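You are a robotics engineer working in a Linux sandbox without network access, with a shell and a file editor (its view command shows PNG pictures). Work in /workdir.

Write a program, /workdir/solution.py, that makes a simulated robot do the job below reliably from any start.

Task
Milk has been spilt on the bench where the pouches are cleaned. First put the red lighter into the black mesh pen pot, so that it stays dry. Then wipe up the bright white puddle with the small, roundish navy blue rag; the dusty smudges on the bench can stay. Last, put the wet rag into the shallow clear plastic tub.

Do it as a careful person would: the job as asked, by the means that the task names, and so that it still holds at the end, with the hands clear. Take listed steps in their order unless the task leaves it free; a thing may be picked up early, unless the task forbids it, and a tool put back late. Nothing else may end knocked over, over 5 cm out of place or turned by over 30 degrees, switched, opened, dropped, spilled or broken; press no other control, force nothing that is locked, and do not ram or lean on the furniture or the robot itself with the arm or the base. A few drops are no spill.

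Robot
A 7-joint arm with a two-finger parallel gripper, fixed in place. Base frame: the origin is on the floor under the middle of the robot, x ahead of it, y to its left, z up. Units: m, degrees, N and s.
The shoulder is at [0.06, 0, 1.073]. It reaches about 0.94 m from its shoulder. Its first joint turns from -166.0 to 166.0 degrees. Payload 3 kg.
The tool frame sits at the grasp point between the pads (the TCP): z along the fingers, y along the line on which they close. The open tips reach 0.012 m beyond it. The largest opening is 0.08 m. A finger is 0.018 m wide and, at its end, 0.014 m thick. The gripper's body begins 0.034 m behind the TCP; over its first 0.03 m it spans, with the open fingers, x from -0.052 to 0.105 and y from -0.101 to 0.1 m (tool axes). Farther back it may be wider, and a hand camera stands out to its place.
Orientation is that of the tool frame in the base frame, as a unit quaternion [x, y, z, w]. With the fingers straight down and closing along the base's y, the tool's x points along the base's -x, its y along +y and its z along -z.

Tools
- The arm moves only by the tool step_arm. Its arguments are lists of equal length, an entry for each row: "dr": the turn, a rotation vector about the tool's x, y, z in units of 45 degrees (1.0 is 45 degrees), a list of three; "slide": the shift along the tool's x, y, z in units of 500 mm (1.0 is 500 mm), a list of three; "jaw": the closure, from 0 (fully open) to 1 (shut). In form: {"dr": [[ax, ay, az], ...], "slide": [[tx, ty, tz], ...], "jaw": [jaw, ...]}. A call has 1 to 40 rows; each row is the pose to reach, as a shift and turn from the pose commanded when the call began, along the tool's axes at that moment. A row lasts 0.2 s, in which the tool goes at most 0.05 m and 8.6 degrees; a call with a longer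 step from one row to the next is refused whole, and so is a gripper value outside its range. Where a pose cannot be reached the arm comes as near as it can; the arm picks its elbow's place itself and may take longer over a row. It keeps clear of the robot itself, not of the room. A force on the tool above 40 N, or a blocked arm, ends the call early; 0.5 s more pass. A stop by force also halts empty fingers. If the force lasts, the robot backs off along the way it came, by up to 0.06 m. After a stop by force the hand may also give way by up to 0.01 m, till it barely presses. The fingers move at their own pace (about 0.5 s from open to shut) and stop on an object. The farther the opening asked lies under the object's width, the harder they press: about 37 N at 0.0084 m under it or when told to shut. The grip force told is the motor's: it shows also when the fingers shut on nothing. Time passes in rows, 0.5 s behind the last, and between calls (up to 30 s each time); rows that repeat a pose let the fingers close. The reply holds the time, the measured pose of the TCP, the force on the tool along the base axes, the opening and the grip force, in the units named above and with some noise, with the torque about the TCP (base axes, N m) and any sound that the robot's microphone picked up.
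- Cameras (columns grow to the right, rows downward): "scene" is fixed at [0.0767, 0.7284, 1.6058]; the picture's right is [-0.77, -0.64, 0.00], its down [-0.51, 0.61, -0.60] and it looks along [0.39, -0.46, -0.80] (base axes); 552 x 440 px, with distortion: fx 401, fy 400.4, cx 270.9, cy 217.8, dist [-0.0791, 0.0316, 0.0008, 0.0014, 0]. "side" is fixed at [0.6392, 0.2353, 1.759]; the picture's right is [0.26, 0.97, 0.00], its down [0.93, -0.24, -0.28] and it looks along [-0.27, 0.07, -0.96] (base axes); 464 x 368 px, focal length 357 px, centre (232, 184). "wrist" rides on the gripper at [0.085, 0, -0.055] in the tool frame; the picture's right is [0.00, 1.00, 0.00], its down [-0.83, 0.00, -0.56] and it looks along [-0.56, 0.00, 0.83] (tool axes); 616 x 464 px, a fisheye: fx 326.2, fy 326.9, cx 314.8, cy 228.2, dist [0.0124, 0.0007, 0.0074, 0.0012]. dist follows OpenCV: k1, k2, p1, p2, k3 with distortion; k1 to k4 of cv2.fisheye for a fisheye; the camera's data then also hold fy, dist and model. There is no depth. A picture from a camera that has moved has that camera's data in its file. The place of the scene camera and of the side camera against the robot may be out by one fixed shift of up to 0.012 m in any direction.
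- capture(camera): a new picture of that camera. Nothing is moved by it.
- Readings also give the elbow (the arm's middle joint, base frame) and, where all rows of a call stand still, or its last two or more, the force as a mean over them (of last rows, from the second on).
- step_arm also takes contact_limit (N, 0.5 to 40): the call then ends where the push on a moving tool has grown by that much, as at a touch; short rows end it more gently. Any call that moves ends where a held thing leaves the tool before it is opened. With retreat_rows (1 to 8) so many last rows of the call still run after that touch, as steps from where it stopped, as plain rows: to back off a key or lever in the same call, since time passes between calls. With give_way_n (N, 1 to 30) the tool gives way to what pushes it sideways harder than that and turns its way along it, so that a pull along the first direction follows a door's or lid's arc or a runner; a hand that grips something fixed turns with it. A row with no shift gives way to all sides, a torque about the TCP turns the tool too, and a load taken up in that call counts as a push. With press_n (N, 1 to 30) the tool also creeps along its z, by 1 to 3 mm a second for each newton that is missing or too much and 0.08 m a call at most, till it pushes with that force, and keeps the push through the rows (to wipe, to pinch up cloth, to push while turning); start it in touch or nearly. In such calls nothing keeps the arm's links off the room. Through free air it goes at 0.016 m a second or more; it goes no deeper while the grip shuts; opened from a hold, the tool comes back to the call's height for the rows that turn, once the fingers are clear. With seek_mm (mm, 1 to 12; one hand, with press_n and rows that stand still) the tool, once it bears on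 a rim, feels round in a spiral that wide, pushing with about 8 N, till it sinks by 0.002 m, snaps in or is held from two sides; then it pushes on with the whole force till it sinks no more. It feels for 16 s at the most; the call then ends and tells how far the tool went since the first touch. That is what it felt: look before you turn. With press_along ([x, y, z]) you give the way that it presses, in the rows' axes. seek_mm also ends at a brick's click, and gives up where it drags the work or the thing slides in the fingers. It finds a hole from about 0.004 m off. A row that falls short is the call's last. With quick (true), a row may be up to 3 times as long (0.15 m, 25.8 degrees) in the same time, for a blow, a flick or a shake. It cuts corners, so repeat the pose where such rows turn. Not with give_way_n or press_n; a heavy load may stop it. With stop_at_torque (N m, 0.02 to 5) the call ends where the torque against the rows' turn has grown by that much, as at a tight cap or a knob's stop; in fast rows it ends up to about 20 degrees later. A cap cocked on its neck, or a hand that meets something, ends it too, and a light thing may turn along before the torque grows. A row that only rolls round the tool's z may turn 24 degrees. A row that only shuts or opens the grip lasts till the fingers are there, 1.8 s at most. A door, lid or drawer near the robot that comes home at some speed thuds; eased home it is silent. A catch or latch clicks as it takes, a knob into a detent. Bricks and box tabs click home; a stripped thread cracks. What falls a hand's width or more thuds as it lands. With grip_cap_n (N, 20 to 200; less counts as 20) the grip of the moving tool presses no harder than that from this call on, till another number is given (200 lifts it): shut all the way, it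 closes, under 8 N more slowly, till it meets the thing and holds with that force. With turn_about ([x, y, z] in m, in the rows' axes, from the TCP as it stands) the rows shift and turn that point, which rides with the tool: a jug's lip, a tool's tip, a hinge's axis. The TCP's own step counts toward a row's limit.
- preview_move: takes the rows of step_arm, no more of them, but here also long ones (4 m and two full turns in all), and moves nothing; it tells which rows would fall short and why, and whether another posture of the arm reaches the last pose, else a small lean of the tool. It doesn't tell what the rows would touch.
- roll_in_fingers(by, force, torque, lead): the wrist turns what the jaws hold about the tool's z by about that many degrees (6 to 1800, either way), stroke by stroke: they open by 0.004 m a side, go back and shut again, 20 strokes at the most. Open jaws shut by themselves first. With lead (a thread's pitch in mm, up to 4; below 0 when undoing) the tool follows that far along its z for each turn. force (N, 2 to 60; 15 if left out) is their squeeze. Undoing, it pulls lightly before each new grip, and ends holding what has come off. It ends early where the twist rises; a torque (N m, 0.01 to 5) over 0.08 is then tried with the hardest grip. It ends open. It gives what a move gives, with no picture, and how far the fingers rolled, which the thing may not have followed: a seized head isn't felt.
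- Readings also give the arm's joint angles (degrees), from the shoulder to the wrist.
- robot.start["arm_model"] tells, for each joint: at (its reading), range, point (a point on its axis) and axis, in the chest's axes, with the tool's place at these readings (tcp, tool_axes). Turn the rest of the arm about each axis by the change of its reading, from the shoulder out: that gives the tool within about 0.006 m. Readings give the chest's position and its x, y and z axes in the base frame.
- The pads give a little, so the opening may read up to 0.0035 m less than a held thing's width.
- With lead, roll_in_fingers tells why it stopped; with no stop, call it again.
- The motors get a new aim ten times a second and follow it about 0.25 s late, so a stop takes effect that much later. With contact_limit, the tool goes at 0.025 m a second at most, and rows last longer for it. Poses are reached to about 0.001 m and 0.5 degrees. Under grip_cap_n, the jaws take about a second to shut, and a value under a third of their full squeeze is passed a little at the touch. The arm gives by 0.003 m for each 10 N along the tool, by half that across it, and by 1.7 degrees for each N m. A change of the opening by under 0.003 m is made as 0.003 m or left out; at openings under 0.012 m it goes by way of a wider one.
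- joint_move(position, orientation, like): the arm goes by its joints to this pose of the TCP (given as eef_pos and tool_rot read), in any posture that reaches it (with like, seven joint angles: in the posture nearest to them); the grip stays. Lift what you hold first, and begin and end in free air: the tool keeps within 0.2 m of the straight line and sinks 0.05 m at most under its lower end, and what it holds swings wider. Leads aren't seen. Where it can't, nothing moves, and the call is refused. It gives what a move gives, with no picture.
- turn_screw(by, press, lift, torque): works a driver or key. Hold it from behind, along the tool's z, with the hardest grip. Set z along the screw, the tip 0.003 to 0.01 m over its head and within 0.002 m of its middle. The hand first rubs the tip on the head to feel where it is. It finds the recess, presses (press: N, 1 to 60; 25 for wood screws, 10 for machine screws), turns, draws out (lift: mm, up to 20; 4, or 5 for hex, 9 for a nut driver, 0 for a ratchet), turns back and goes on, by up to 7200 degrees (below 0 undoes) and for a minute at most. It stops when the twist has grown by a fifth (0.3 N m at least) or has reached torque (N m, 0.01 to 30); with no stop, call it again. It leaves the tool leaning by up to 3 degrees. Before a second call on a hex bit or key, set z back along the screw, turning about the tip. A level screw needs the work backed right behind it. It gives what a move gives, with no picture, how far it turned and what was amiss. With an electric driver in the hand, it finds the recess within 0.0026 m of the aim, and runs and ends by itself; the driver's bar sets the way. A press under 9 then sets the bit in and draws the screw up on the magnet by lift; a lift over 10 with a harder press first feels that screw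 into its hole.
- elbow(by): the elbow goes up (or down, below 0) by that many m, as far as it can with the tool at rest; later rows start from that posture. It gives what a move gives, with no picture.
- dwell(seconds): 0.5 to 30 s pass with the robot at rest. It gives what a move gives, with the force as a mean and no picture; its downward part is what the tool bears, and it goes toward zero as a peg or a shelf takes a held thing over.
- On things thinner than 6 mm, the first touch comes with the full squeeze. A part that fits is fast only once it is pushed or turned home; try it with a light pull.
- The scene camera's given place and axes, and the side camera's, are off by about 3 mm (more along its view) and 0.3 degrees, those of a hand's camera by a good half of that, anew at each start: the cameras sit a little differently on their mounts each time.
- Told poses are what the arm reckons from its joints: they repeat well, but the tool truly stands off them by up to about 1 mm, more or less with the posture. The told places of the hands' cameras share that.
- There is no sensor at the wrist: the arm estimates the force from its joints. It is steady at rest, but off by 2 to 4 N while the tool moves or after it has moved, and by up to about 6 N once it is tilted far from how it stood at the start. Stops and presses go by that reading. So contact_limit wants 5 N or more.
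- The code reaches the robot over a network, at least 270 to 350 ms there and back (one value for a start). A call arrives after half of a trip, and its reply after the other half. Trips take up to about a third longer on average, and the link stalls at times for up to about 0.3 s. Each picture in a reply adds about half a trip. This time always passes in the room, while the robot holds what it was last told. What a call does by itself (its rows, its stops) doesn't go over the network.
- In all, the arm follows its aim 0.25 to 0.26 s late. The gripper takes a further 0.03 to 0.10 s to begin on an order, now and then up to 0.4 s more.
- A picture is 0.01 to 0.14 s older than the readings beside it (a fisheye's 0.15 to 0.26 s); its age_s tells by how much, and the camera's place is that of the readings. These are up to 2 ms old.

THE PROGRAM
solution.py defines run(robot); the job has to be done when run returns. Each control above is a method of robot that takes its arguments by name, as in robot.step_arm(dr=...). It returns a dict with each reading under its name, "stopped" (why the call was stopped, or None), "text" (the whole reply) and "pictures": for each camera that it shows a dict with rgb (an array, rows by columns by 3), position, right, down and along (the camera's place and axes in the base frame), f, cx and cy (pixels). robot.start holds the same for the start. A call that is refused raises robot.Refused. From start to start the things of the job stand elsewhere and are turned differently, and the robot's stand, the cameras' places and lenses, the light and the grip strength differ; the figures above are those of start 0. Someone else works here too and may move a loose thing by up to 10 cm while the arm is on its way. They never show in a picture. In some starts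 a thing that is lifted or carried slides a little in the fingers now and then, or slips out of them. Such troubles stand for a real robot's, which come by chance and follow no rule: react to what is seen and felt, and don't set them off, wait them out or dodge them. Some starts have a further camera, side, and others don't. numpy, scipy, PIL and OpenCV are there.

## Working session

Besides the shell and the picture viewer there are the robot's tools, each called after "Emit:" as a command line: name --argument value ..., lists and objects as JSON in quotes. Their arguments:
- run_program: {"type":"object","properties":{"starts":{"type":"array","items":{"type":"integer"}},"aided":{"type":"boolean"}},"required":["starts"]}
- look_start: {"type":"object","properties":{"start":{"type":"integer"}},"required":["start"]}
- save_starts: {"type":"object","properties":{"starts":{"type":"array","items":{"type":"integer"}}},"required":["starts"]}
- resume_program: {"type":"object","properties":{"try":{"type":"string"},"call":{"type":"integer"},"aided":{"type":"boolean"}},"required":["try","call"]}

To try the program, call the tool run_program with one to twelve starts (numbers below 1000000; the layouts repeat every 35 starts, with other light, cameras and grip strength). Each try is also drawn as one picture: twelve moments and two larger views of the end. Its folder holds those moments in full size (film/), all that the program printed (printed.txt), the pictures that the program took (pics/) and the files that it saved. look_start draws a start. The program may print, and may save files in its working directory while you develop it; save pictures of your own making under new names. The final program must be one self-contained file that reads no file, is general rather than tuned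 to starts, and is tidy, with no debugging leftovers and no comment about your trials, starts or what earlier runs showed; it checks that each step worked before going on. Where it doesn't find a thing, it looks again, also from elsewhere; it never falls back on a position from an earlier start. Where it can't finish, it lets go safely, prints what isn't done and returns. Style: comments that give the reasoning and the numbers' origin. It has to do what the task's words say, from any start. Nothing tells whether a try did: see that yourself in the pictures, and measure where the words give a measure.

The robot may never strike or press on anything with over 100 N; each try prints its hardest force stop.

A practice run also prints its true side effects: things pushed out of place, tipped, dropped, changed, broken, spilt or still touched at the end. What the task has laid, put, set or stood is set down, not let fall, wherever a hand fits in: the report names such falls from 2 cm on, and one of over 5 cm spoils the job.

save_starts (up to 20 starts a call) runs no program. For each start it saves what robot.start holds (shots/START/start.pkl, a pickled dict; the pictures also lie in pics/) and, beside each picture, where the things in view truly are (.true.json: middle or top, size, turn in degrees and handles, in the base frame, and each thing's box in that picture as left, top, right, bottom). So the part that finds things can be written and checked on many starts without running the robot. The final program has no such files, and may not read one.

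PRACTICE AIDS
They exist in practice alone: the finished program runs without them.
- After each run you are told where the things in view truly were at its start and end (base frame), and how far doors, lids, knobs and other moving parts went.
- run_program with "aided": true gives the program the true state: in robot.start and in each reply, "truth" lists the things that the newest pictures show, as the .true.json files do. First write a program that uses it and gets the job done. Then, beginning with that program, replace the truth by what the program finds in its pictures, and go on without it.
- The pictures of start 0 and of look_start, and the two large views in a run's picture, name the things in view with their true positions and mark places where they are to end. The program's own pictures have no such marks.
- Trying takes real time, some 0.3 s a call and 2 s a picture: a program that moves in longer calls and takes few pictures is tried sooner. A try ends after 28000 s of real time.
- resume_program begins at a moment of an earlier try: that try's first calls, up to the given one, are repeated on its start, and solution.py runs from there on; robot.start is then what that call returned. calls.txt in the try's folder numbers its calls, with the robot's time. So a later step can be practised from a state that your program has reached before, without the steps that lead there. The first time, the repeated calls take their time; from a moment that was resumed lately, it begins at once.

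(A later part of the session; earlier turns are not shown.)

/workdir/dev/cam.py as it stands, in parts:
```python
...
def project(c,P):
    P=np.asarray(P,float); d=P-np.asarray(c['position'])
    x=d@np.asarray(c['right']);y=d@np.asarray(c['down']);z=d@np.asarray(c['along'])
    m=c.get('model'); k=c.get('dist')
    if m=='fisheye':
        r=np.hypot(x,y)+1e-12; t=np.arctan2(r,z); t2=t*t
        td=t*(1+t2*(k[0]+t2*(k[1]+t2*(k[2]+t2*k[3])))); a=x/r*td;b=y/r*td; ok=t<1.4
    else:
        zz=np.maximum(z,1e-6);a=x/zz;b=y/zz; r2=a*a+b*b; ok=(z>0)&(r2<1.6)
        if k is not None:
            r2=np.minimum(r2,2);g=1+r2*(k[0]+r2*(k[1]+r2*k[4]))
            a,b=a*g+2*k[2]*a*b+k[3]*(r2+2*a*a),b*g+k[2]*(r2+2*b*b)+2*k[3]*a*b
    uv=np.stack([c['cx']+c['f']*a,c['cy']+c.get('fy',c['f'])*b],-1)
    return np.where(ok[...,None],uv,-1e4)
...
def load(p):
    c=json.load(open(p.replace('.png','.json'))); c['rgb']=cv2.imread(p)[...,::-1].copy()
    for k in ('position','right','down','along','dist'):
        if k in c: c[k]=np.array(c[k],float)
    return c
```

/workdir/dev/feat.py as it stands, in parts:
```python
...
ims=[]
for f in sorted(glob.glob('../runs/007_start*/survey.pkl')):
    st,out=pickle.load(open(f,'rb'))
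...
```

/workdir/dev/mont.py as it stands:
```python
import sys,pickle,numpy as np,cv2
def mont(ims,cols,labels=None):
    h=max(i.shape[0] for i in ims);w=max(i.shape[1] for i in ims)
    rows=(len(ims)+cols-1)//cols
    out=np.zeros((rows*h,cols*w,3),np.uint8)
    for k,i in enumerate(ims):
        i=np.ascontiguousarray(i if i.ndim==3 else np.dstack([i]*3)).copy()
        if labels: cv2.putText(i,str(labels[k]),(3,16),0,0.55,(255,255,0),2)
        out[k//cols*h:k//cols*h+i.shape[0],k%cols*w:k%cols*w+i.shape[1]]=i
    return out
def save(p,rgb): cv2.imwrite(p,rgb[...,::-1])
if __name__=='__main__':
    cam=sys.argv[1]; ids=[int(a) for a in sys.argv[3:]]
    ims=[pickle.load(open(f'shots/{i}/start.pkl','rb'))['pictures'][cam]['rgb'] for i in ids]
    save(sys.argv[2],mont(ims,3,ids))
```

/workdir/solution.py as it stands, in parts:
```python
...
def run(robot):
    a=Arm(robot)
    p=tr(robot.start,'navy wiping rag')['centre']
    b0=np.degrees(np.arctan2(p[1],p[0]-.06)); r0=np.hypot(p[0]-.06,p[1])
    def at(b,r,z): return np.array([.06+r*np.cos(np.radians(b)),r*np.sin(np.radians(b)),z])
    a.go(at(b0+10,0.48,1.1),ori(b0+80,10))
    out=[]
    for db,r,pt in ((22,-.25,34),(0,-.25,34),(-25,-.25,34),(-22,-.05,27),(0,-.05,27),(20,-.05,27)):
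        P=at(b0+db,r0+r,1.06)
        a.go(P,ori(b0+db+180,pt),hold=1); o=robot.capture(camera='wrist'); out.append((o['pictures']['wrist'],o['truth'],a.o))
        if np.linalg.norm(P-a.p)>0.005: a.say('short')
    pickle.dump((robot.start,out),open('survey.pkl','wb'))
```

View /workdir/dev/a.png

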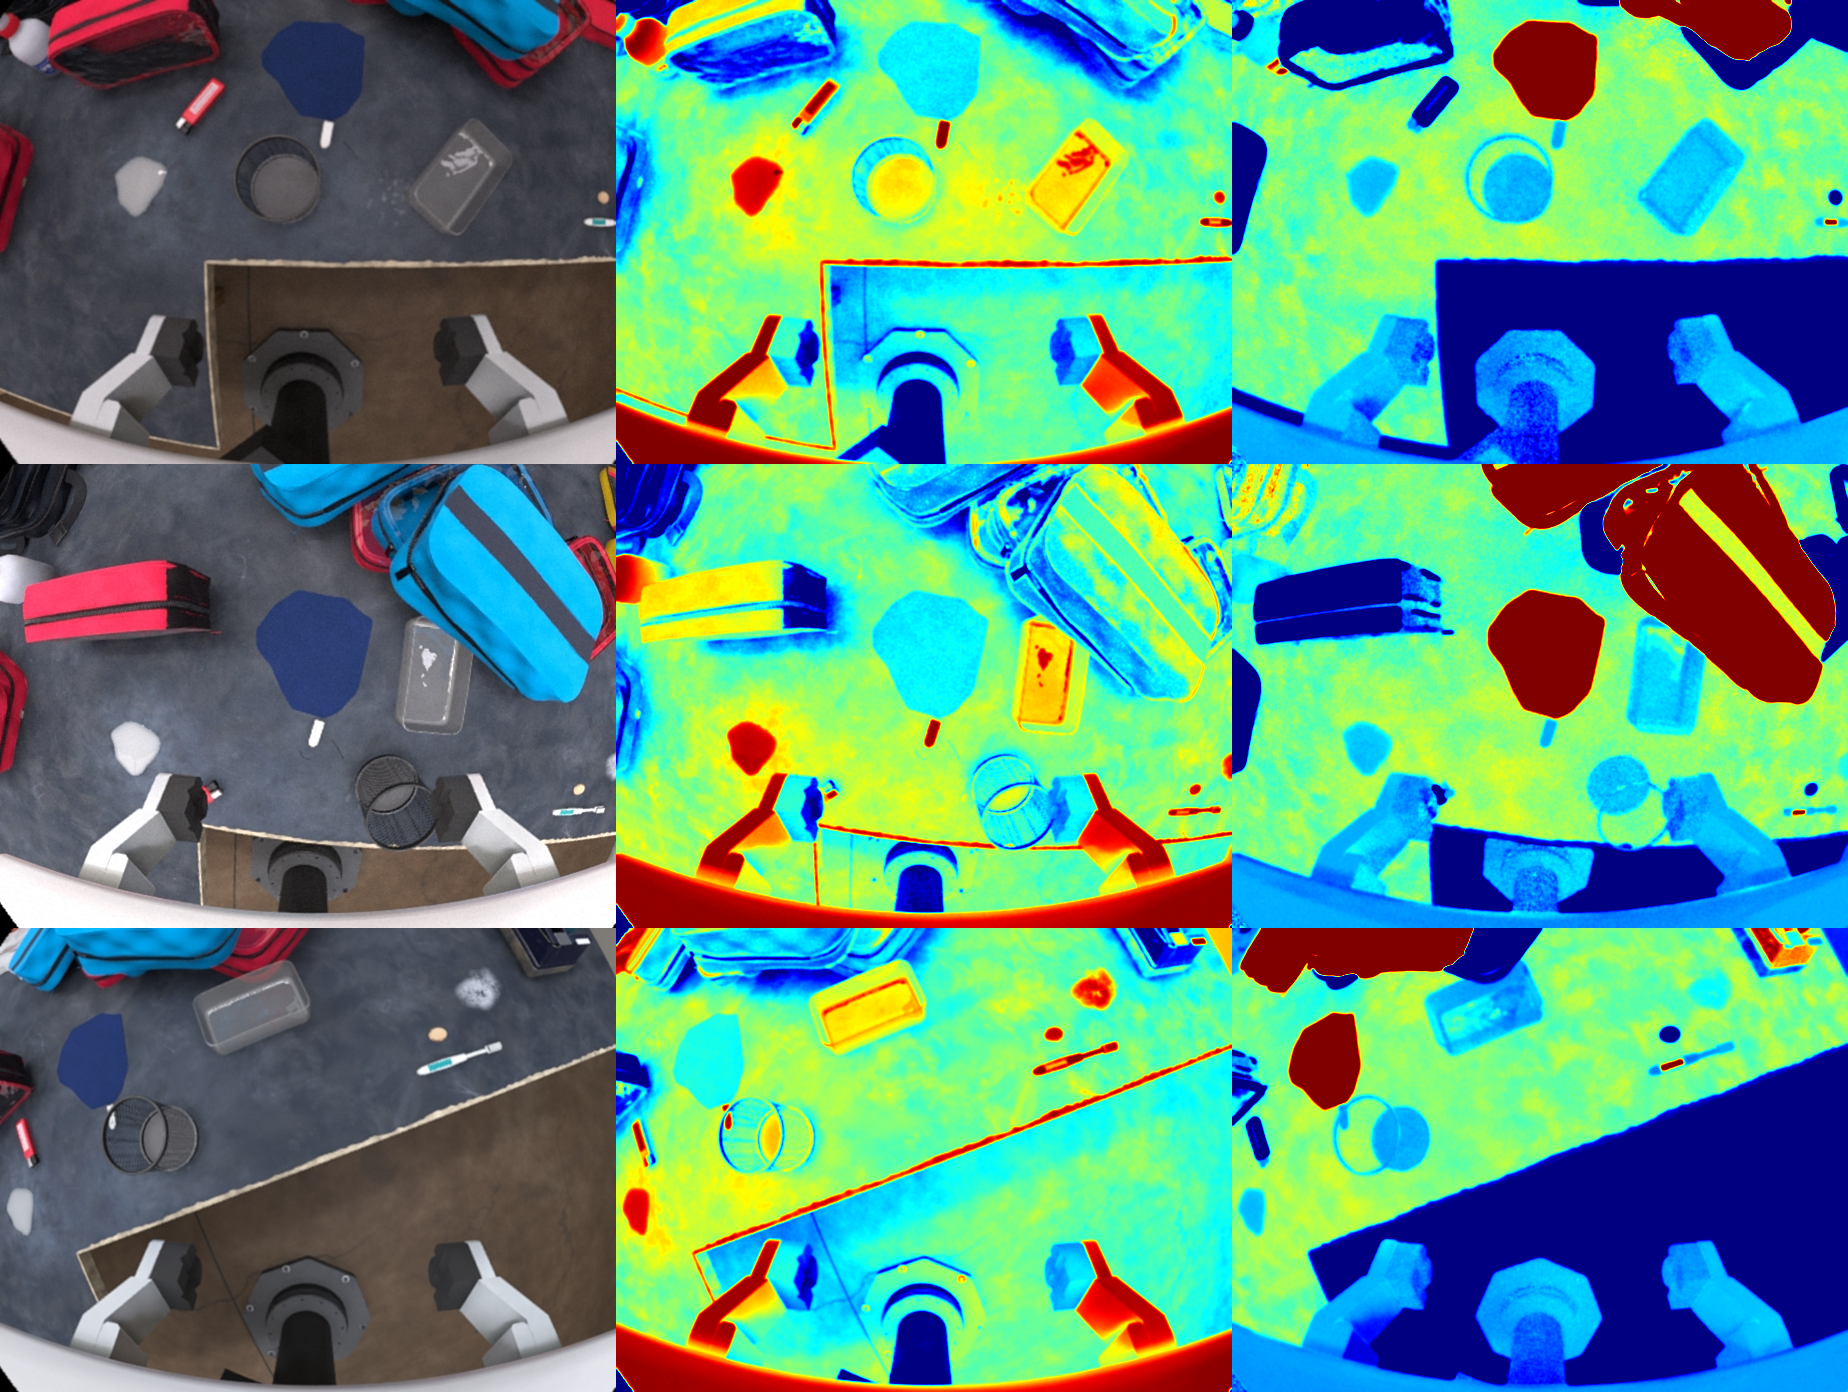

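```bash
mkdir -p /workdir/src; cd /workdir/src; cat > 1_head.py <<'E'
"""Lighter into the pen pot, milk wiped up with the rag, rag into the tub.

The hand camera first surveys the bench. That gives the five things of the job and a
height map of everything else, against which every pose of the hand is checked. Each
thing is looked at again just before it is used, since it may have been moved, and each
step is checked in a new picture before the next one begins.

Units are m, degrees and N. A pose is (x, y, z, yaw, pitch, roll): with no pitch or roll
the fingers point down and the hand camera faces along yaw; a positive pitch raises the
camera's side of the hand, and roll leans the hand along the line of the jaws.
"""
from collections import namedtuple

import cv2
import numpy as np
from scipy import ndimage, sparse
from scipy.sparse.csgraph import dijkstra
from scipy.spatial.transform import Rotation

# Sizes of the bench and of the things.
BENCH = 0.760
LIGHTER_LENGTH, LIGHTER_WIDTH, LIGHTER_THICKNESS = 0.081, 0.023, 0.012
LIGHTER_BODY = 0.066                    # the red part; the rest is the head with the gas key
POT_RADIUS, POT_HEIGHT = 0.040, 0.098
TUB_HALF, TUB_HEIGHT = np.array([0.065, 0.0375]), 0.045
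TUB_FLOOR_HALF = np.array([0.057, 0.0295])
RAG_RADIUS = 0.075

# The robot, from its description and its arm model.
SHOULDER = np.array([0.06, 0.0, 1.073])
UPPER_ARM, FOREARM = 0.3266, 0.3928     # shoulder to elbow, elbow to wrist
FOREARM_KINK = 12.1                     # joint 5's axis misses the elbow by this angle
WRIST_BACK, WRIST_ASIDE = 0.207, 0.088  # the wrist's centre from the TCP, along and across z
REACH = 0.94
OPENING, TIP, FINGER_HALF = 0.08, 0.012, 0.009
CAMERA_PLACE = np.array([0.085, 0.0, -0.055])
UP = np.array([0.0, 0.0, 1.0])

Thing = namedtuple("Thing", "xy yaw")


class GiveUp(Exception):
    """The job cannot go on; the message says why."""


def heading(angle):
    """Unit vector(s) in the bench's plane."""
    return np.stack([np.cos(np.radians(angle)), np.sin(np.radians(angle))], -1)


def angle_of(v):
    return np.degrees(np.arctan2(v[..., 1], v[..., 0]))


def bearing(p):
    return angle_of(p[..., :2] - SHOULDER[:2])


def wrap(angle, period=360):
    return (angle + period / 2) % period - period / 2


def length(v):
    return np.linalg.norm(v, axis=-1)


def unit(v):
    return v / np.maximum(length(v), 1e-9)[..., None]


def at_height(xy, z):
    xy = np.asarray(xy, float)
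    return np.concatenate([xy, np.full(xy.shape[:-1] + (1,), z)], -1)


def in_frame(xy, thing):
    """Points as (along, across) a thing."""
    return (xy - thing.xy) @ np.stack([heading(thing.yaw), heading(thing.yaw + 90)], 1)


def box_distance(uv, half, corner=0.0):
    """Signed distance from a rectangle with rounded corners."""
    q = np.abs(uv) - half + corner
    return length(np.maximum(q, 0)) + np.minimum(q.max(-1), 0) - corner


def combinations(*values):
    """One row for each combination of the values."""
    return np.stack(np.meshgrid(*values, indexing="ij"), -1).reshape(-1, len(values)).astype(float)


def disc(radius):
    return cv2.getStructuringElement(cv2.MORPH_ELLIPSE, (2 * int(radius) + 1,) * 2)


def morph(mask, operation, radius):
    return cv2.morphologyEx(mask.astype(np.uint8), operation, disc(radius)) > 0


E
cat > 2_see.py <<'E'
# ---------------------------------------------------------------------------- pictures

class Grid:
    """A level square of cells; axis 0 runs along x, axis 1 along y."""

    def __init__(self, centre, half, cell):
        ticks = np.arange(-round(half / cell), round(half / cell) + 1) * cell
        self.cell = cell
        self.xy = np.stack(np.meshgrid(centre[0] + ticks, centre[1] + ticks, indexing="ij"), -1)

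    def index(self, xy):
        return (xy - self.xy[0, 0]) / self.cell

    def read(self, values, xy):
        where = np.moveaxis(self.index(np.atleast_2d(xy)), -1, 0)
        return ndimage.map_coordinates(values, where, order=1, mode="nearest")

    def blobs(self, mask, least_area):
        """The connected parts of a mask, the largest first."""
        labels, _ = ndimage.label(mask)
        areas = np.bincount(labels.ravel())[1:] * self.cell ** 2
        return [labels == k + 1 for k in np.argsort(-areas) if areas[k] >= least_area]

    def depth(self, mask):
        """How far each cell lies inside a mask."""
        return ndimage.distance_transform_edt(np.pad(mask, 1))[1:-1, 1:-1] * self.cell


class View:
    """A picture with its camera, sorted into colours.

    Colours are log ratios taken against the bench's own blue-grey, which cancels the
    exposure and the colour cast. Against it, neutral things (tub, pot, milk) have a
    blue-to-red ratio of about -0.16, the bench 0 +- 0.04 and the brown floor -0.55.
    """

    def __init__(self, picture, tint=None, hand=()):
        self.picture = picture
        self.eye = np.asarray(picture["position"], float)
        self.axes = np.array([picture["right"], picture["down"], picture["along"]], float)
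        # The 8 keeps the grain in dark pixels from passing for colour.
        logs = np.log(cv2.GaussianBlur(np.asarray(picture["rgb"], np.float32), (0, 0), 0.8) + 8)
        self.free = self._outside(hand, logs.shape[:2])
        self.tint = self._bench_tint(logs[self.free]) if tint is None else tint
        logs -= self.tint
        r, g, b = np.moveaxis(logs, -1, 0)
        blue, plain = b - r, np.abs(g - (r + b) / 2) < 0.12
        self.bench = plain & (np.abs(blue) < 0.09)
        light = logs.mean(-1)
        self.light = light - np.median(light[self.bench & self.free] if self.bench.any() else light)
        self.red = (r - g > 0.6) & (g - b < 0.3)
        self.navy = (b - g > 0.27) & (g - r < b - g + 0.1) & (g - r > -0.05)
        self.vivid = (np.ptp(logs, axis=-1) > 0.9) & ~self.navy
        self.white = plain & (self.light > 0.5) & (blue < -0.07) & (blue > -0.33)
        self.grey = np.interp(blue, [-0.42, -0.3, -0.13, -0.05], [0, 1, 1, 0]) * plain
        self.floor = (blue < -0.35) & ~self.red
        self.uncovered = self.free & ~morph(self.vivid | self.navy | self.red, cv2.MORPH_DILATE, 2)

    def _outside(self, hand, shape):
        """The pixels that the hand's own parts (boxes given by their points) leave free."""
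        covered = np.zeros(shape, np.uint8)
        for part in hand:
            uv = self.project(part)
            uv = uv[np.isfinite(uv[:, 0])]
            if len(uv) > 2:
                cv2.fillConvexPoly(covered, cv2.convexHull(uv.astype(np.int32)), 1)
        return ~morph(covered, cv2.MORPH_DILATE, 9)

    @staticmethod
    def _bench_tint(logs):
        """The commonest greyish colour that is not brown."""
        blue = logs[:, 2] - logs[:, 0]
        greyish = (np.abs(logs[:, 1] - logs.mean(1)) < 0.1) & (np.abs(logs[:, 1] - np.log(90)) < 0.6)
        counts, edges = np.histogram(blue[greyish], 60, (0.0, 0.6))
        mode = edges[np.argmax(ndimage.gaussian_filter1d(counts.astype(float), 3))] + 0.005
        chosen = logs[greyish & (np.abs(blue - mode) < 0.06)]
        if not len(chosen):
            return np.zeros(3, np.float32)
        return (chosen - chosen.mean(1, keepdims=True)).mean(0)

    def project(self, points):
        """Pixels of points in the base frame, by OpenCV's lens models; NaN out of sight."""
        c = self.picture
        x, y, z = np.moveaxis((points - self.eye) @ self.axes.T, -1, 0)
        k = c.get("dist", np.zeros(5))
        off_axis = np.arctan2(np.hypot(x, y), z)
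        if c.get("model") == "fisheye":
            t = off_axis ** 2
            scale = off_axis * (1 + t * (k[0] + t * (k[1] + t * (k[2] + t * k[3]))))
            scale = np.where(off_axis < 1.4, scale / (np.hypot(x, y) + 1e-12), np.nan)
            u, v = x * scale, y * scale
        else:
            z = np.where(off_axis < 0.9, z, np.nan)
            x, y = x / z, y / z
            t = x * x + y * y
            scale = 1 + t * (k[0] + t * (k[1] + t * k[4]))
            u = x * scale + 2 * k[2] * x * y + k[3] * (t + 2 * x * x)
            v = y * scale + 2 * k[3] * x * y + k[2] * (t + 2 * y * y)
        return np.stack([c["cx"] + c["f"] * u, c["cy"] + c.get("fy", c["f"]) * v], -1)

    def lay(self, name, grid, z, where="free"):
        """One of the colour layers as it falls on a level grid; NaN where it is not seen."""
        uv = np.nan_to_num(self.project(at_height(grid.xy, z)), nan=-9).astype(np.float32)
        layer = np.where(getattr(self, where), getattr(self, name), np.nan).astype(np.float32)
        return cv2.remap(layer, uv[..., 0], uv[..., 1], cv2.INTER_LINEAR, borderValue=np.nan)


def mean_seen(layers):
    layers = np.array(layers)
    count = np.isfinite(layers).sum(0)
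    return np.where(count > 0, np.nansum(layers, 0) / np.maximum(count, 1), np.nan).astype(np.float32)


def mosaic(views, name, grid, z, where="free"):
    """The mean of a layer over the views. Only what truly lies at height z stays sharp."""
    return mean_seen([view.lay(name, grid, z, where) for view in views])


def thin_lines(views, grid, z):
    """Brightness against the surroundings: 1 on thin light lines, -1 on thin dark ones."""
    layers = []
    for view in views:
        light = view.lay("light", grid, z, "uncovered")
        sigma = 0.004 / grid.cell
        weight = cv2.GaussianBlur(np.isfinite(light).astype(np.float32), (0, 0), sigma)
        around = cv2.GaussianBlur(np.nan_to_num(light), (0, 0), sigma) / np.maximum(weight, 1e-3)
        layers.append(np.tanh((light - around) / 0.12))
    return mean_seen(layers)


def mean_under(layer, stencil):
    """The mean of a layer under a stencil at every place; it fades where under half is seen."""
    kernel = (stencil / stencil.sum()).astype(np.float32)
    total, seen = (cv2.filter2D(a.astype(np.float32), -1, kernel, borderType=cv2.BORDER_CONSTANT)
                   for a in (np.nan_to_num(layer), np.isfinite(layer)))
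    return total / np.maximum(seen, 0.5)


def band(distance, low, high, cell):
    """A stencil with soft edges for low < distance < high."""
    return np.clip(np.minimum(distance - low, high - distance) / cell + 0.5, 0, 1)


def peak(grid, score):
    best = np.unravel_index(np.argmax(score), score.shape)
    return grid.xy[best], float(score[best])


# ---------------------------------------------------------------------------- the things

def match_pot(views, grid):
    """A grey disc on the bench with a dark ring straight above it, at the rim's height."""
    cell = grid.cell
    edge = length(Grid((0, 0), 0.055, cell).xy) - POT_RADIUS
    grey = mosaic(views, "grey", grid, BENCH + 0.003, "uncovered")
    grey -= mosaic(views, "white", grid, BENCH + 0.003, "uncovered")
    base = (mean_under(grey, band(edge, -0.012, 0, cell))
            - mean_under(grey, band(edge, 0, 0.008, cell)))
    lines = thin_lines(views, grid, BENCH + POT_HEIGHT - 0.003)
    rim = -mean_under(lines, band(edge, -0.003, 0.0005, cell))
    xy, score = peak(grid, np.sqrt(np.maximum(base, 0) * np.maximum(rim, 0)))
    return Thing(xy, 0.0), score


def match_tub(views, grid, yaws):
    """Grey within the outlines of the rim and of the floor, and a light line along the rim."""
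    cell, top = grid.cell, BENCH + TUB_HEIGHT
    high, low = (mosaic(views, "grey", grid, z, "uncovered") for z in (top, BENCH + 0.002))
    lines = thin_lines(views, grid, top)
    best = None, 0.0
    for yaw in yaws:
        uv = in_frame(Grid((0, 0), 0.085, cell).xy, Thing(0.0, yaw))
        rim, floor = box_distance(uv, TUB_HALF, 0.012), box_distance(uv, TUB_FLOOR_HALF, 0.01)
        outline = (mean_under(high, band(rim, -0.008, 0, cell))
                   - mean_under(high, band(rim, 0, 0.008, cell))
                   + mean_under(low, band(floor, -0.008, 0, cell))
                   - mean_under(low, band(floor, 0, 0.008, cell))
                   + mean_under(lines, band(rim, -0.002, 0.0005, cell)))
        xy, score = peak(grid, outline * mean_under(high, band(rim, -1, 0, cell)))
        if score > best[1]:
            best = Thing(xy, float(yaw)), score
    return best


def find_pot(views, near, within):
    rough, _ = match_pot(views, Grid(near, within + 0.05, 0.002))
    pot, score = match_pot(views, Grid(rough.xy, 0.065, 0.0005))
    LOG("pot", pot, score)
    return pot if score > 0.35 else None


def find_tub(views, near, within):
    rough, _ = match_tub(views, Grid(near, within + 0.08, 0.003), range(0, 180, 6))
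    if rough is None:
        return None
    tub, score = match_tub(views, Grid(rough.xy, 0.1, 0.001), rough.yaw + np.arange(-5, 6))
    LOG("tub", tub, score)
    return tub if score > 0.6 else None


def lighters_in(view, grid):
    """Red bars of the lighter's size, each with its yaw from the head to the foot."""
    z = BENCH + LIGHTER_THICKNESS / 2
    red, light, bench = (view.lay(name, grid, z) for name in ("red", "light", "bench"))
    hidden = morph(np.isnan(red), cv2.MORPH_DILATE, 2)
    for blob in grid.blobs(morph(red > 0.5, cv2.MORPH_CLOSE, 0.003 / grid.cell), 3e-4):
        centre, sides, yaw = cv2.minAreaRect(grid.xy[blob].astype(np.float32) * 1000)
        centre, sides = np.array(centre) / 1000, np.array(sides) / 1000
        # Seen aslant, the red flanks add up to about a thickness to either side's length.
        if hidden[blob].any() or not (0.058 < sides.max() < 0.086 and 0.01 < sides.min() < 0.04):
            continue
        yaw += 90 * (sides[1] > sides[0])
        # The head, half black and half bright metal, is the end where no even bench follows.
        patch = combinations(sides.max() / 2 + np.linspace(0.003, 0.01, 4), np.linspace(-0.008, 0.008, 7))
        uneven = []
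        for way in (yaw, yaw + 180):
            xy = centre + patch @ heading(np.array([way, way + 90]))
            uneven.append(np.nan_to_num(grid.read(light, xy).std() - 0.3 * grid.read(bench, xy).mean()))
        yaw += 180 * (uneven[0] > uneven[1])
        LOG("bar", centre, sides, uneven, quiet=True)
        yield Thing(centre - heading(yaw) * (LIGHTER_LENGTH - LIGHTER_BODY) / 2, wrap(yaw))


def find_lighter(views, near, within):
    """The bar that most views agree on; a red stripe higher up shifts from view to view."""
    grid = Grid(near, within + 0.05, 0.0007 if within < 0.2 else 0.0015)
    seen = [(bar, view) for view in views for bar in lighters_in(view, grid)]

    def merit(item):
        bar, view = item
        return sum(length(bar.xy - other.xy) < 0.01 for other, _ in seen) - length(bar.xy - view.eye[:2])

    return max(seen, key=merit)[0] if seen else None


def find_rag(views, near, within):
    """The points of the largest navy patch within the arm's reach."""
    grid = Grid(near, within + RAG_RADIUS, 0.003)
    layers = [np.where(view.lay("vivid", grid, BENCH) > 0.5, np.nan, view.lay("navy", grid, BENCH + 0.003))
              for view in views]
    navy = morph(mean_seen(layers) > 0.55, cv2.MORPH_OPEN, 2)
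    for blob in grid.blobs(navy, 12e-4):
        if length(grid.xy[blob].mean(0) - SHOULDER[:2]) < REACH:
            return grid.xy[blob]
    return None


def find_puddle(views, near, within, tub):
    """The points of the widest solid white patch that has bare bench round it.

    Dust is speckled and lets the bench's blue through, chalk is narrow, and the glare
    in the tub and the white cloths further back are not ringed by bench.
    """
    grid = Grid(near, within, 0.002)
    white, bench = mosaic(views, "white", grid, BENCH, "uncovered"), mosaic(views, "bench", grid, BENCH, "uncovered")
    best, widest = None, 0.012
    for blob in grid.blobs(white > 0.6, 6e-4):
        points = grid.xy[blob]
        ring = morph(blob, cv2.MORPH_DILATE, 8) & ~morph(blob, cv2.MORPH_DILATE, 3)
        width = grid.depth(blob).max() * np.nan_to_num(bench[ring]).mean()
        LOG("white", points.mean(0), len(points) * 4e-2, width, quiet=True)
        if (width > widest and np.ptp(points, axis=0).max() < 0.16
                and length(points.mean(0) - SHOULDER[:2]) < 0.85
                and box_distance(in_frame(points.mean(0), tub), TUB_HALF) > 0):
            best, widest = points, width
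    return best


def carve_heights(views, grid):
    """How high the other things stand over each cell.

    A point is empty if some view sees bench or floor through it. What is left is a hull
    round the pouches and bottles that errs on the large side. 0.22 m is above them all.
    """
    for view in views:
        solid = morph(view.vivid, cv2.MORPH_OPEN, 1)
        # Stripes, zips and windows are grey like the bench, but lie between coloured cloth.
        solid = ndimage.binary_fill_holes(morph(solid, cv2.MORPH_CLOSE, 0.02 * view.picture["f"] / (view.eye[2] - BENCH)))
        view.solid = solid | (view.light < -0.95) | (view.light > 0.65)
    heights = np.zeros(grid.xy.shape[:2])
    for height in np.arange(0.01, 0.22, 0.01):
        solid = np.array([view.lay("solid", grid, BENCH + height) for view in views])
        # A point that no view shows counts as taken only if the one under it is.
        taken = ~(solid < 0.5).any(0) & (((solid >= 0.5).sum(0) > 1) | (heights > height - 0.011))
        heights[taken] = height + 0.005
    return ndimage.grey_opening(heights, footprint=disc(0.013 / grid.cell))


E
cd ../dev; cat > off.py <<'E'
import sys,glob,time
from cam import *
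np.set_printoptions(precision=4,suppress=True,linewidth=170)
VERB=[0]; LAST={}
def LOG(*a,quiet=False):
    LAST.setdefault(a[0],[]).append(a[1:])
    if VERB[0]: print('   ',*a)
for f in sorted(glob.glob('/workdir/src/[1-3]_*.py')): exec(open(f).read())
def boxes(o):
    R=Rotation.from_quat(o['tool_rot']).as_matrix(); p=np.array(o['eef_pos']); h=o['grip_width']/2
    if 'hand_outline' in globals(): return [p+b@R.T for b in hand_outline(o['grip_width'])]
    B=[]
    for s in (-1,1):
        B.append(combinations([-.009,.009],[s*h,s*(h+.014)],[-.008,.012]))
        B.append(np.vstack([combinations([-.009,.009],[s*(h+.005),s*(h+.014)],[0]),combinations([-.011,.011],[s*(h+.005),s*(h+.028)],[-.022,-.034])]))
    for y in np.arange(-.1,.1,.02): B.append(combinations([-.02,.02],[y,y+.02],[-.034,-.07]))
    return [p+b@R.T for b in B]
def survey(f):
    st,out=pickle.load(open(f,'rb'))
    V=[View(c,None,boxes(o)) for c,t,o in out]
    T={}
    for c,t,o in out:
        for x in t: T[x['name']]=x
    return st,V,T
E
cat > t1.py <<'E'
from off import *
ims=[];L=[]
for f in sorted(glob.glob('../runs/007_start*/survey.pkl')):
    t0=time.time(); LAST.clear(); st,V,T=survey(f); c=np.array([0.5,0.5])
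    pot=find_pot(V,c,0.45); tub=find_tub(V,c,0.45); li=find_lighter(V,c,0.45); rag=find_rag(V,c,0.45); pud=find_puddle(V,c,0.55,tub)
    e=lambda t,n,per=360: None if t is None else (np.round((t.xy-T[n]['centre'][:2])*1000,1).tolist(),round(float(wrap(t.yaw-T[n]['yaw'],per))))
    print(f.split('/')[2][9:],'pot',e(pot,'pen pot')[0],round(LAST['pot'][0][1],2),'tub',e(tub,'clear plastic tub',180),round(LAST['tub'][0][1],2),'li',e(li,'gas lighter'),len(LAST['bar']),'rag',np.round((rag.mean(0)-T['navy wiping rag']['centre'][:2])*1000),'pud',pud.mean(0)-rag.mean(0),[round(float(w[2]),3) for w in LAST['white']],round(time.time()-t0,1))
    g=Grid(c,0.55,0.005); H=carve_heights(V+[View(st['pictures']['scene'])],g)
    im=cv2.applyColorMap((H/0.22*255).astype(np.uint8),cv2.COLORMAP_TURBO)[...,::-1]; im=cv2.resize(im,None,fx=2,fy=2,interpolation=0)
    for n,t in T.items():
        if 'pouch' in n: cv2.polylines(im,[(g.index(np.array(t['corners'])[:,:2])[:,::-1]*2+.5).astype(np.int32)],True,(255,255,255))
    ims.append(np.rot90(im));L.append(f.split('/')[2][9:])
save('a.png',mont(ims,4,L))
E
python3 t1.py
```

```text
Traceback (most recent call last):
  File "/workdir/dev/t1.py", line 7, in <module>
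    print(f.split('/')[2][9:],'pot',e(pot,'pen pot')[0],round(LAST['pot'][0][1],2),'tub',e(tub,'clear plastic tub',180),round(LAST['tub'][0][1],2),'li',e(li,'gas lighter'),len(LAST['bar']),'rag',np.round((rag.mean(0)-T['navy wiping rag']['centre'][:2])*1000),'pud',pud.mean(0)-rag.mean(0),[round(float(w[2]),3) for w in LAST['white']],round(time.time()-t0,1))
                                    ~~~~~~~~~~~~~~~~^^^
TypeError: 'NoneType' object is not subscriptable
```

View /workdir/dev/a.png

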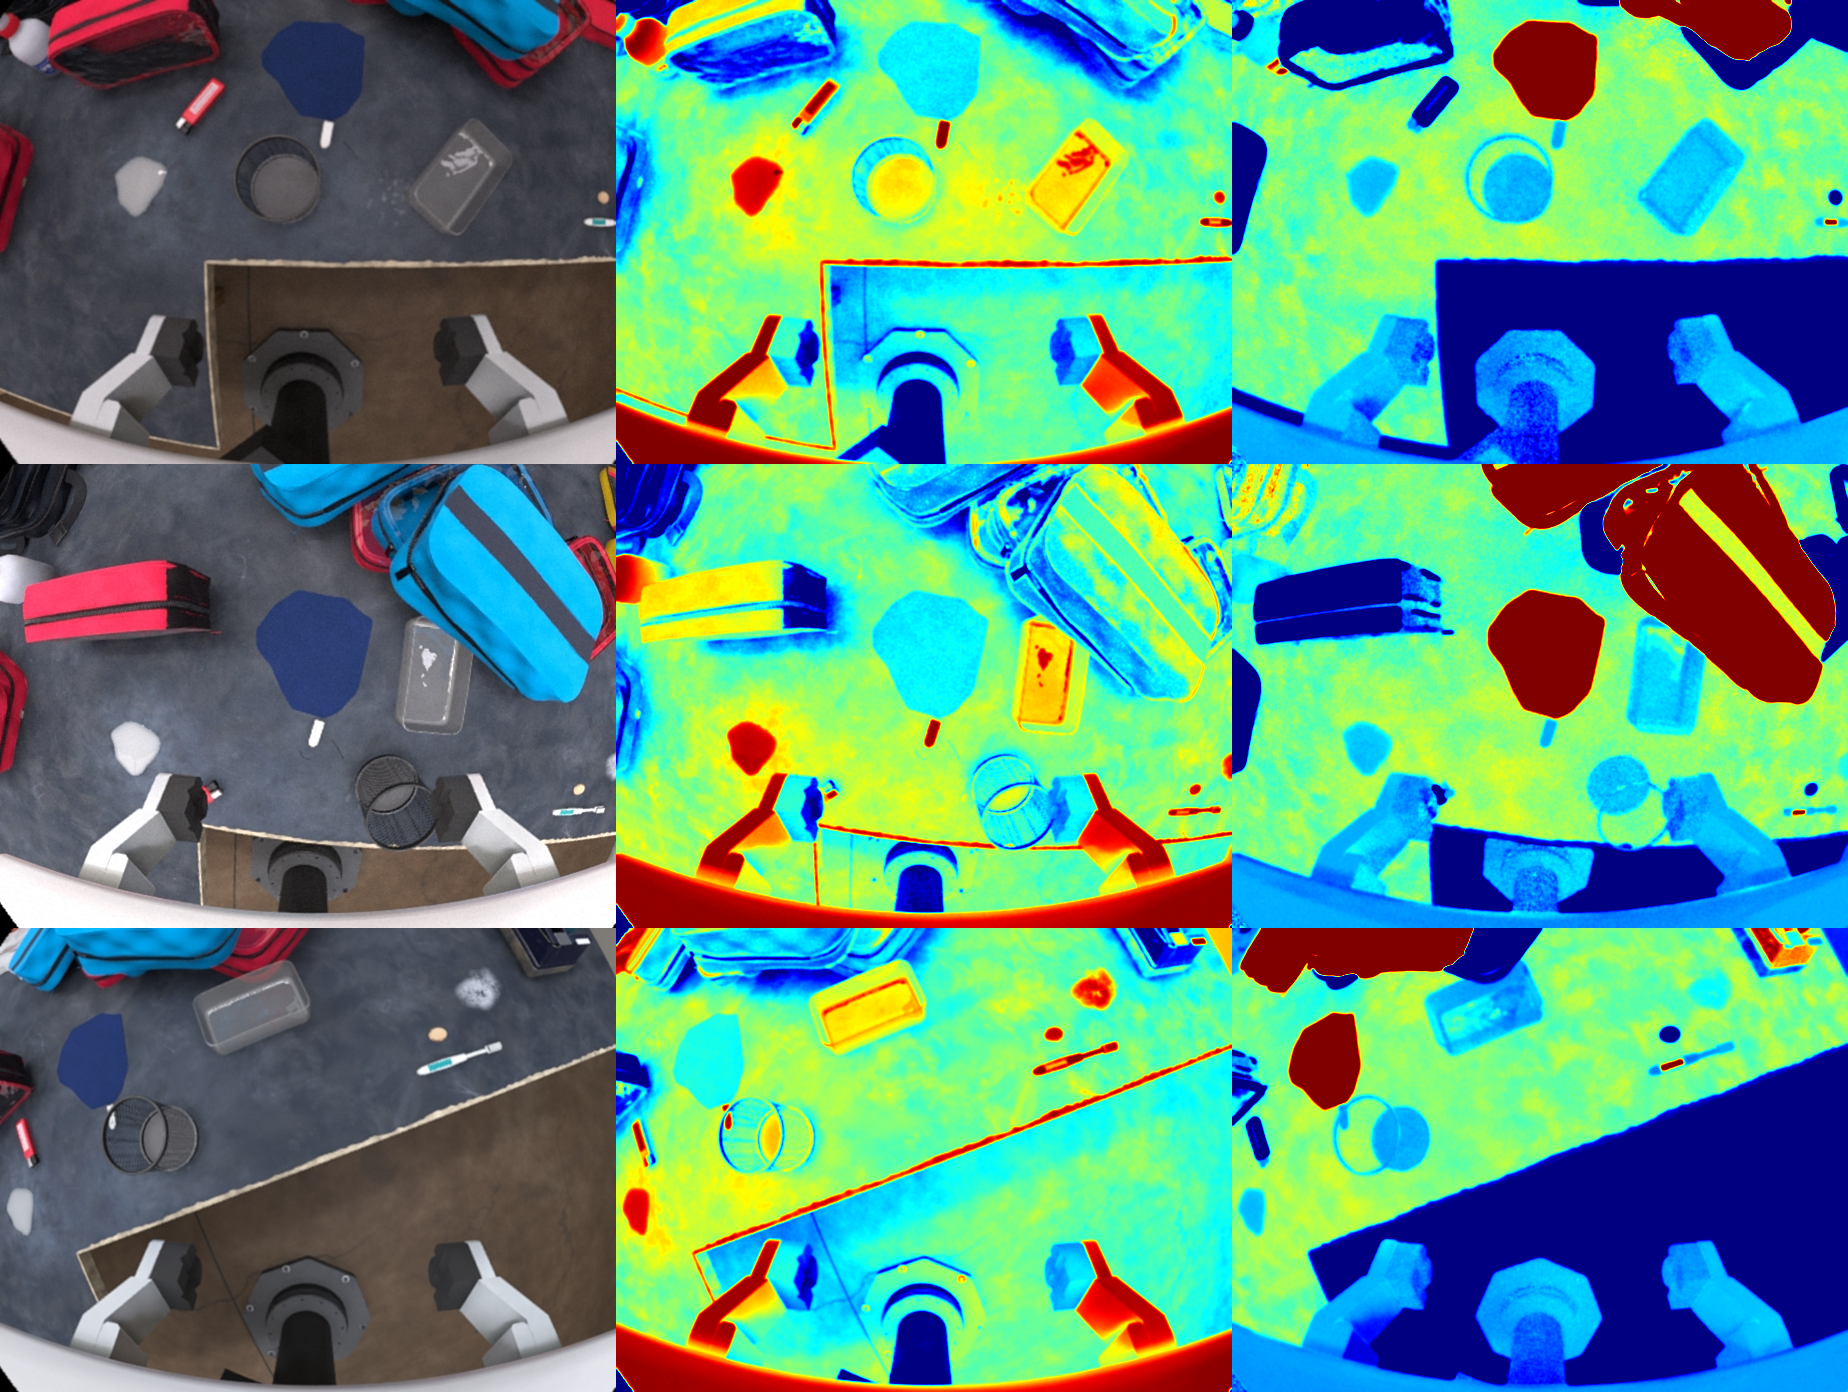

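```bash
cd /workdir/dev; cat > t2.py <<'E'
from off import *
VERB[0]=1
st,V,T=survey('../runs/007_start1/survey.pkl')
print([v.tint for v in V])
find_pot(V,np.array([.5,.5]),.45)
ims=[]
for n,z in (('pen pot',0.855),('clear plastic tub',0.805)):
    g=Grid(T[n]['centre'],0.08,0.0005)
    f=lambda a:np.nan_to_num(a*255).clip(0,255).astype(np.uint8)
    ims+=[f(mosaic(V,'grey',g,0.762,'uncovered')),f(mosaic(V,'grey',g,z,'uncovered')),f(thin_lines(V,g,z)/2+.5),f(mosaic(V,'white',g,0.762,'uncovered'))]
save('a.png',mont(ims,4))
E
python3 t2.py
```

```text
[array([-0.0917, -0.0247,  0.1164], dtype=float32), array([-0.0937, -0.0252,  0.119 ], dtype=float32), array([-0.0936, -0.0259,  0.1194], dtype=float32), array([-0.0906, -0.0275,  0.1181], dtype=float32), array([-0.09  , -0.0266,  0.1166], dtype=float32), array([-0.0904, -0.0256,  0.116 ], dtype=float32)]
    pot Thing(xy=array([0.3795, 0.4135]), yaw=0.0) 0.3138403594493866
```

View /workdir/dev/a.png

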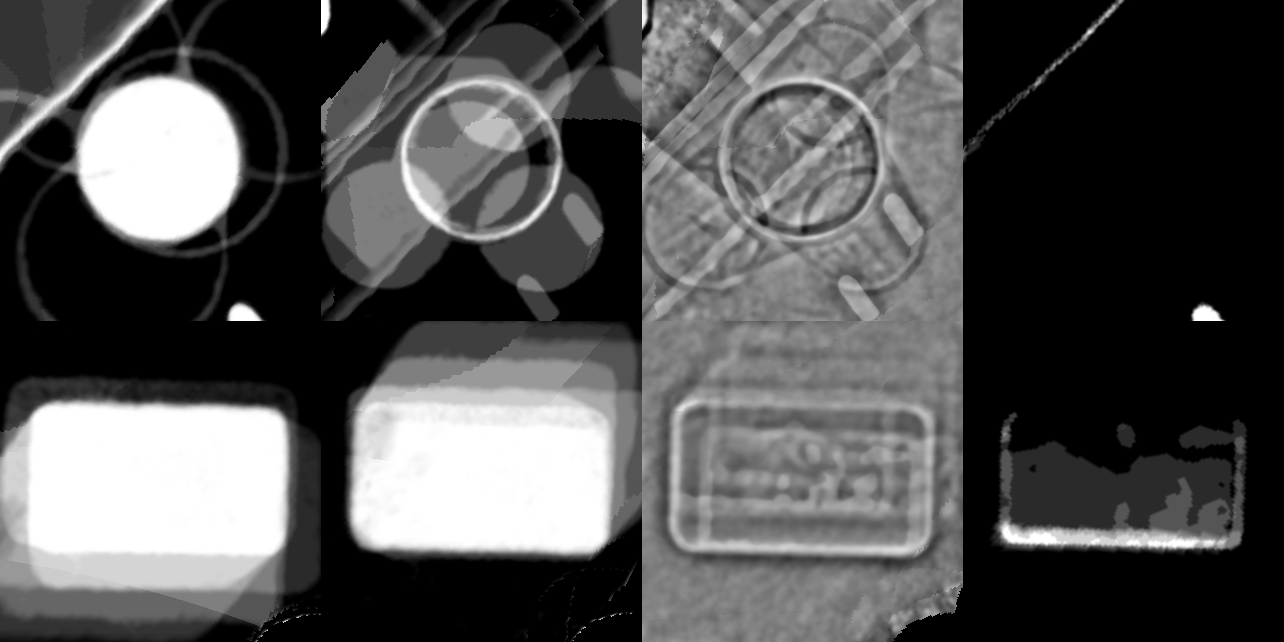

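```bash
cd /workdir/src; python3 - <<'E'
import re
s=open('2_see.py').read()
a=s.index('def match_pot'); b=s.index('def find_pot')
s=s[:a]+'''def match_pot(views, grid):
    """A grey disc on the bench with a thin grey ring straight above it, at the rim's height."""
    edge = length(Grid((0, 0), 0.055, grid.cell).xy) - POT_RADIUS
    low, high = (mosaic(views, "grey", grid, z, "uncovered")
                 for z in (BENCH + 0.003, BENCH + POT_HEIGHT - 0.003))
    low -= mosaic(views, "white", grid, BENCH + 0.003, "uncovered")

    def ring(layer, inner, outer):
        return mean_under(layer, band(edge, inner, outer, grid.cell))

    base = ring(low, -0.01, 0.001) - ring(low, 0.001, 0.009)
    rim = ring(high, -0.003, 0.0005) - (ring(high, 0.002, 0.006) + ring(high, -0.009, -0.005)) / 2
    xy, score = peak(grid, np.sqrt(np.maximum(base, 0) * np.maximum(rim, 0)))
    return Thing(xy, 0.0), score


def match_tub(views, grid, yaws):
    """A grey rectangle both on the bench and at the rim's height, where a light line edges it."""
    top = BENCH + TUB_HEIGHT
    grey = mean_seen([mosaic(views, "grey", grid, z, "uncovered") for z in (top, BENCH + 0.003)])
    lines = thin_lines(views, grid, top)
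    best = None, 0.0
    for yaw in yaws:
        edge = box_distance(in_frame(Grid((0, 0), 0.085, grid.cell).xy, Thing(0.0, yaw)), TUB_HALF, 0.012)
        inside, outside, whole = (mean_under(grey, band(edge, inner, outer, grid.cell))
                                  for inner, outer in ((-0.008, 0), (0, 0.008), (-1, 0)))
        line = mean_under(lines, band(edge, -0.0025, 0.0005, grid.cell))
        xy, score = peak(grid, (inside - outside + line) * whole)
        if score > best[1]:
            best = Thing(xy, float(yaw)), score
    return best


'''+s[b:]
s=s.replace('score > 0.35','score > 0.3').replace('score > 0.6','score > 0.45')
open('2_see.py','w').write(s)
s=open('1_head.py').read().replace('TUB_FLOOR_HALF = np.array([0.057, 0.0295])\n','');open('1_head.py','w').write(s)
E
cd ../dev; python3 t1.py
```

```text
1 pot [-0.5, 0.0] 0.56 tub ([-3.0, 0.0], 0) 0.82 li ([-1.2, 0.0], 0) 4 rag [-0. -1.] pud [-0.2754  0.0562] [0.007, 0.011, 0.033, 0.003, 0.014, 0.006, 0.001] 6.8
10 pot [0.5, 2.0] 0.61 tub ([0.0, 2.0], 0) 0.75 li ([-0.9, 1.5], 0) 6 rag [1. 3.] pud [-0.2771  0.0565] [0.008, 0.033, 0.013, 0.0, 0.01, 0.005] 6.2
11 pot [0.0, 1.5] 0.49 tub ([0.0, 0.0], 0) 0.73 li ([0.8, -0.7], 1) 8 rag [2. 2.] pud [-0.2801  0.0567] [0.002, 0.01, 0.033, 0.005, 0.013, 0.004, 0.005] 6.4Traceback (most recent call last):
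  File "/workdir/dev/t1.py", line 5, in <module>
    pot=find_pot(V,c,0.45); tub=find_tub(V,c,0.45); li=find_lighter(V,c,0.45); rag=find_rag(V,c,0.45); pud=find_puddle(V,c,0.55,tub)
                                                                                                           ~~~~~~~~~~~^^^^^^^^^^^^^^
  File "<string>", line 263, in find_puddle
  File "<string>", line 77, in in_frame
AttributeError: 'NoneType' object has no attribute 'xy'
```

```bash
cd /workdir/dev; sed -i 's/007_start1\//007_start19\//; s/^find_pot.*/find_tub(V,np.array([.5,.5]),.45)/' t2.py; python3 t2.py
```

```text
[array([-0.0695, -0.0241,  0.0936], dtype=float32), array([-0.0723, -0.0242,  0.0965], dtype=float32), array([-0.072 , -0.0248,  0.0969], dtype=float32), array([-0.0696, -0.0265,  0.0961], dtype=float32), array([-0.0686, -0.0258,  0.0944], dtype=float32), array([-0.0655, -0.025 ,  0.0906], dtype=float32)]
    tub Thing(xy=array([0.722, 0.942]), yaw=167.0) 0.4484001696109772
```

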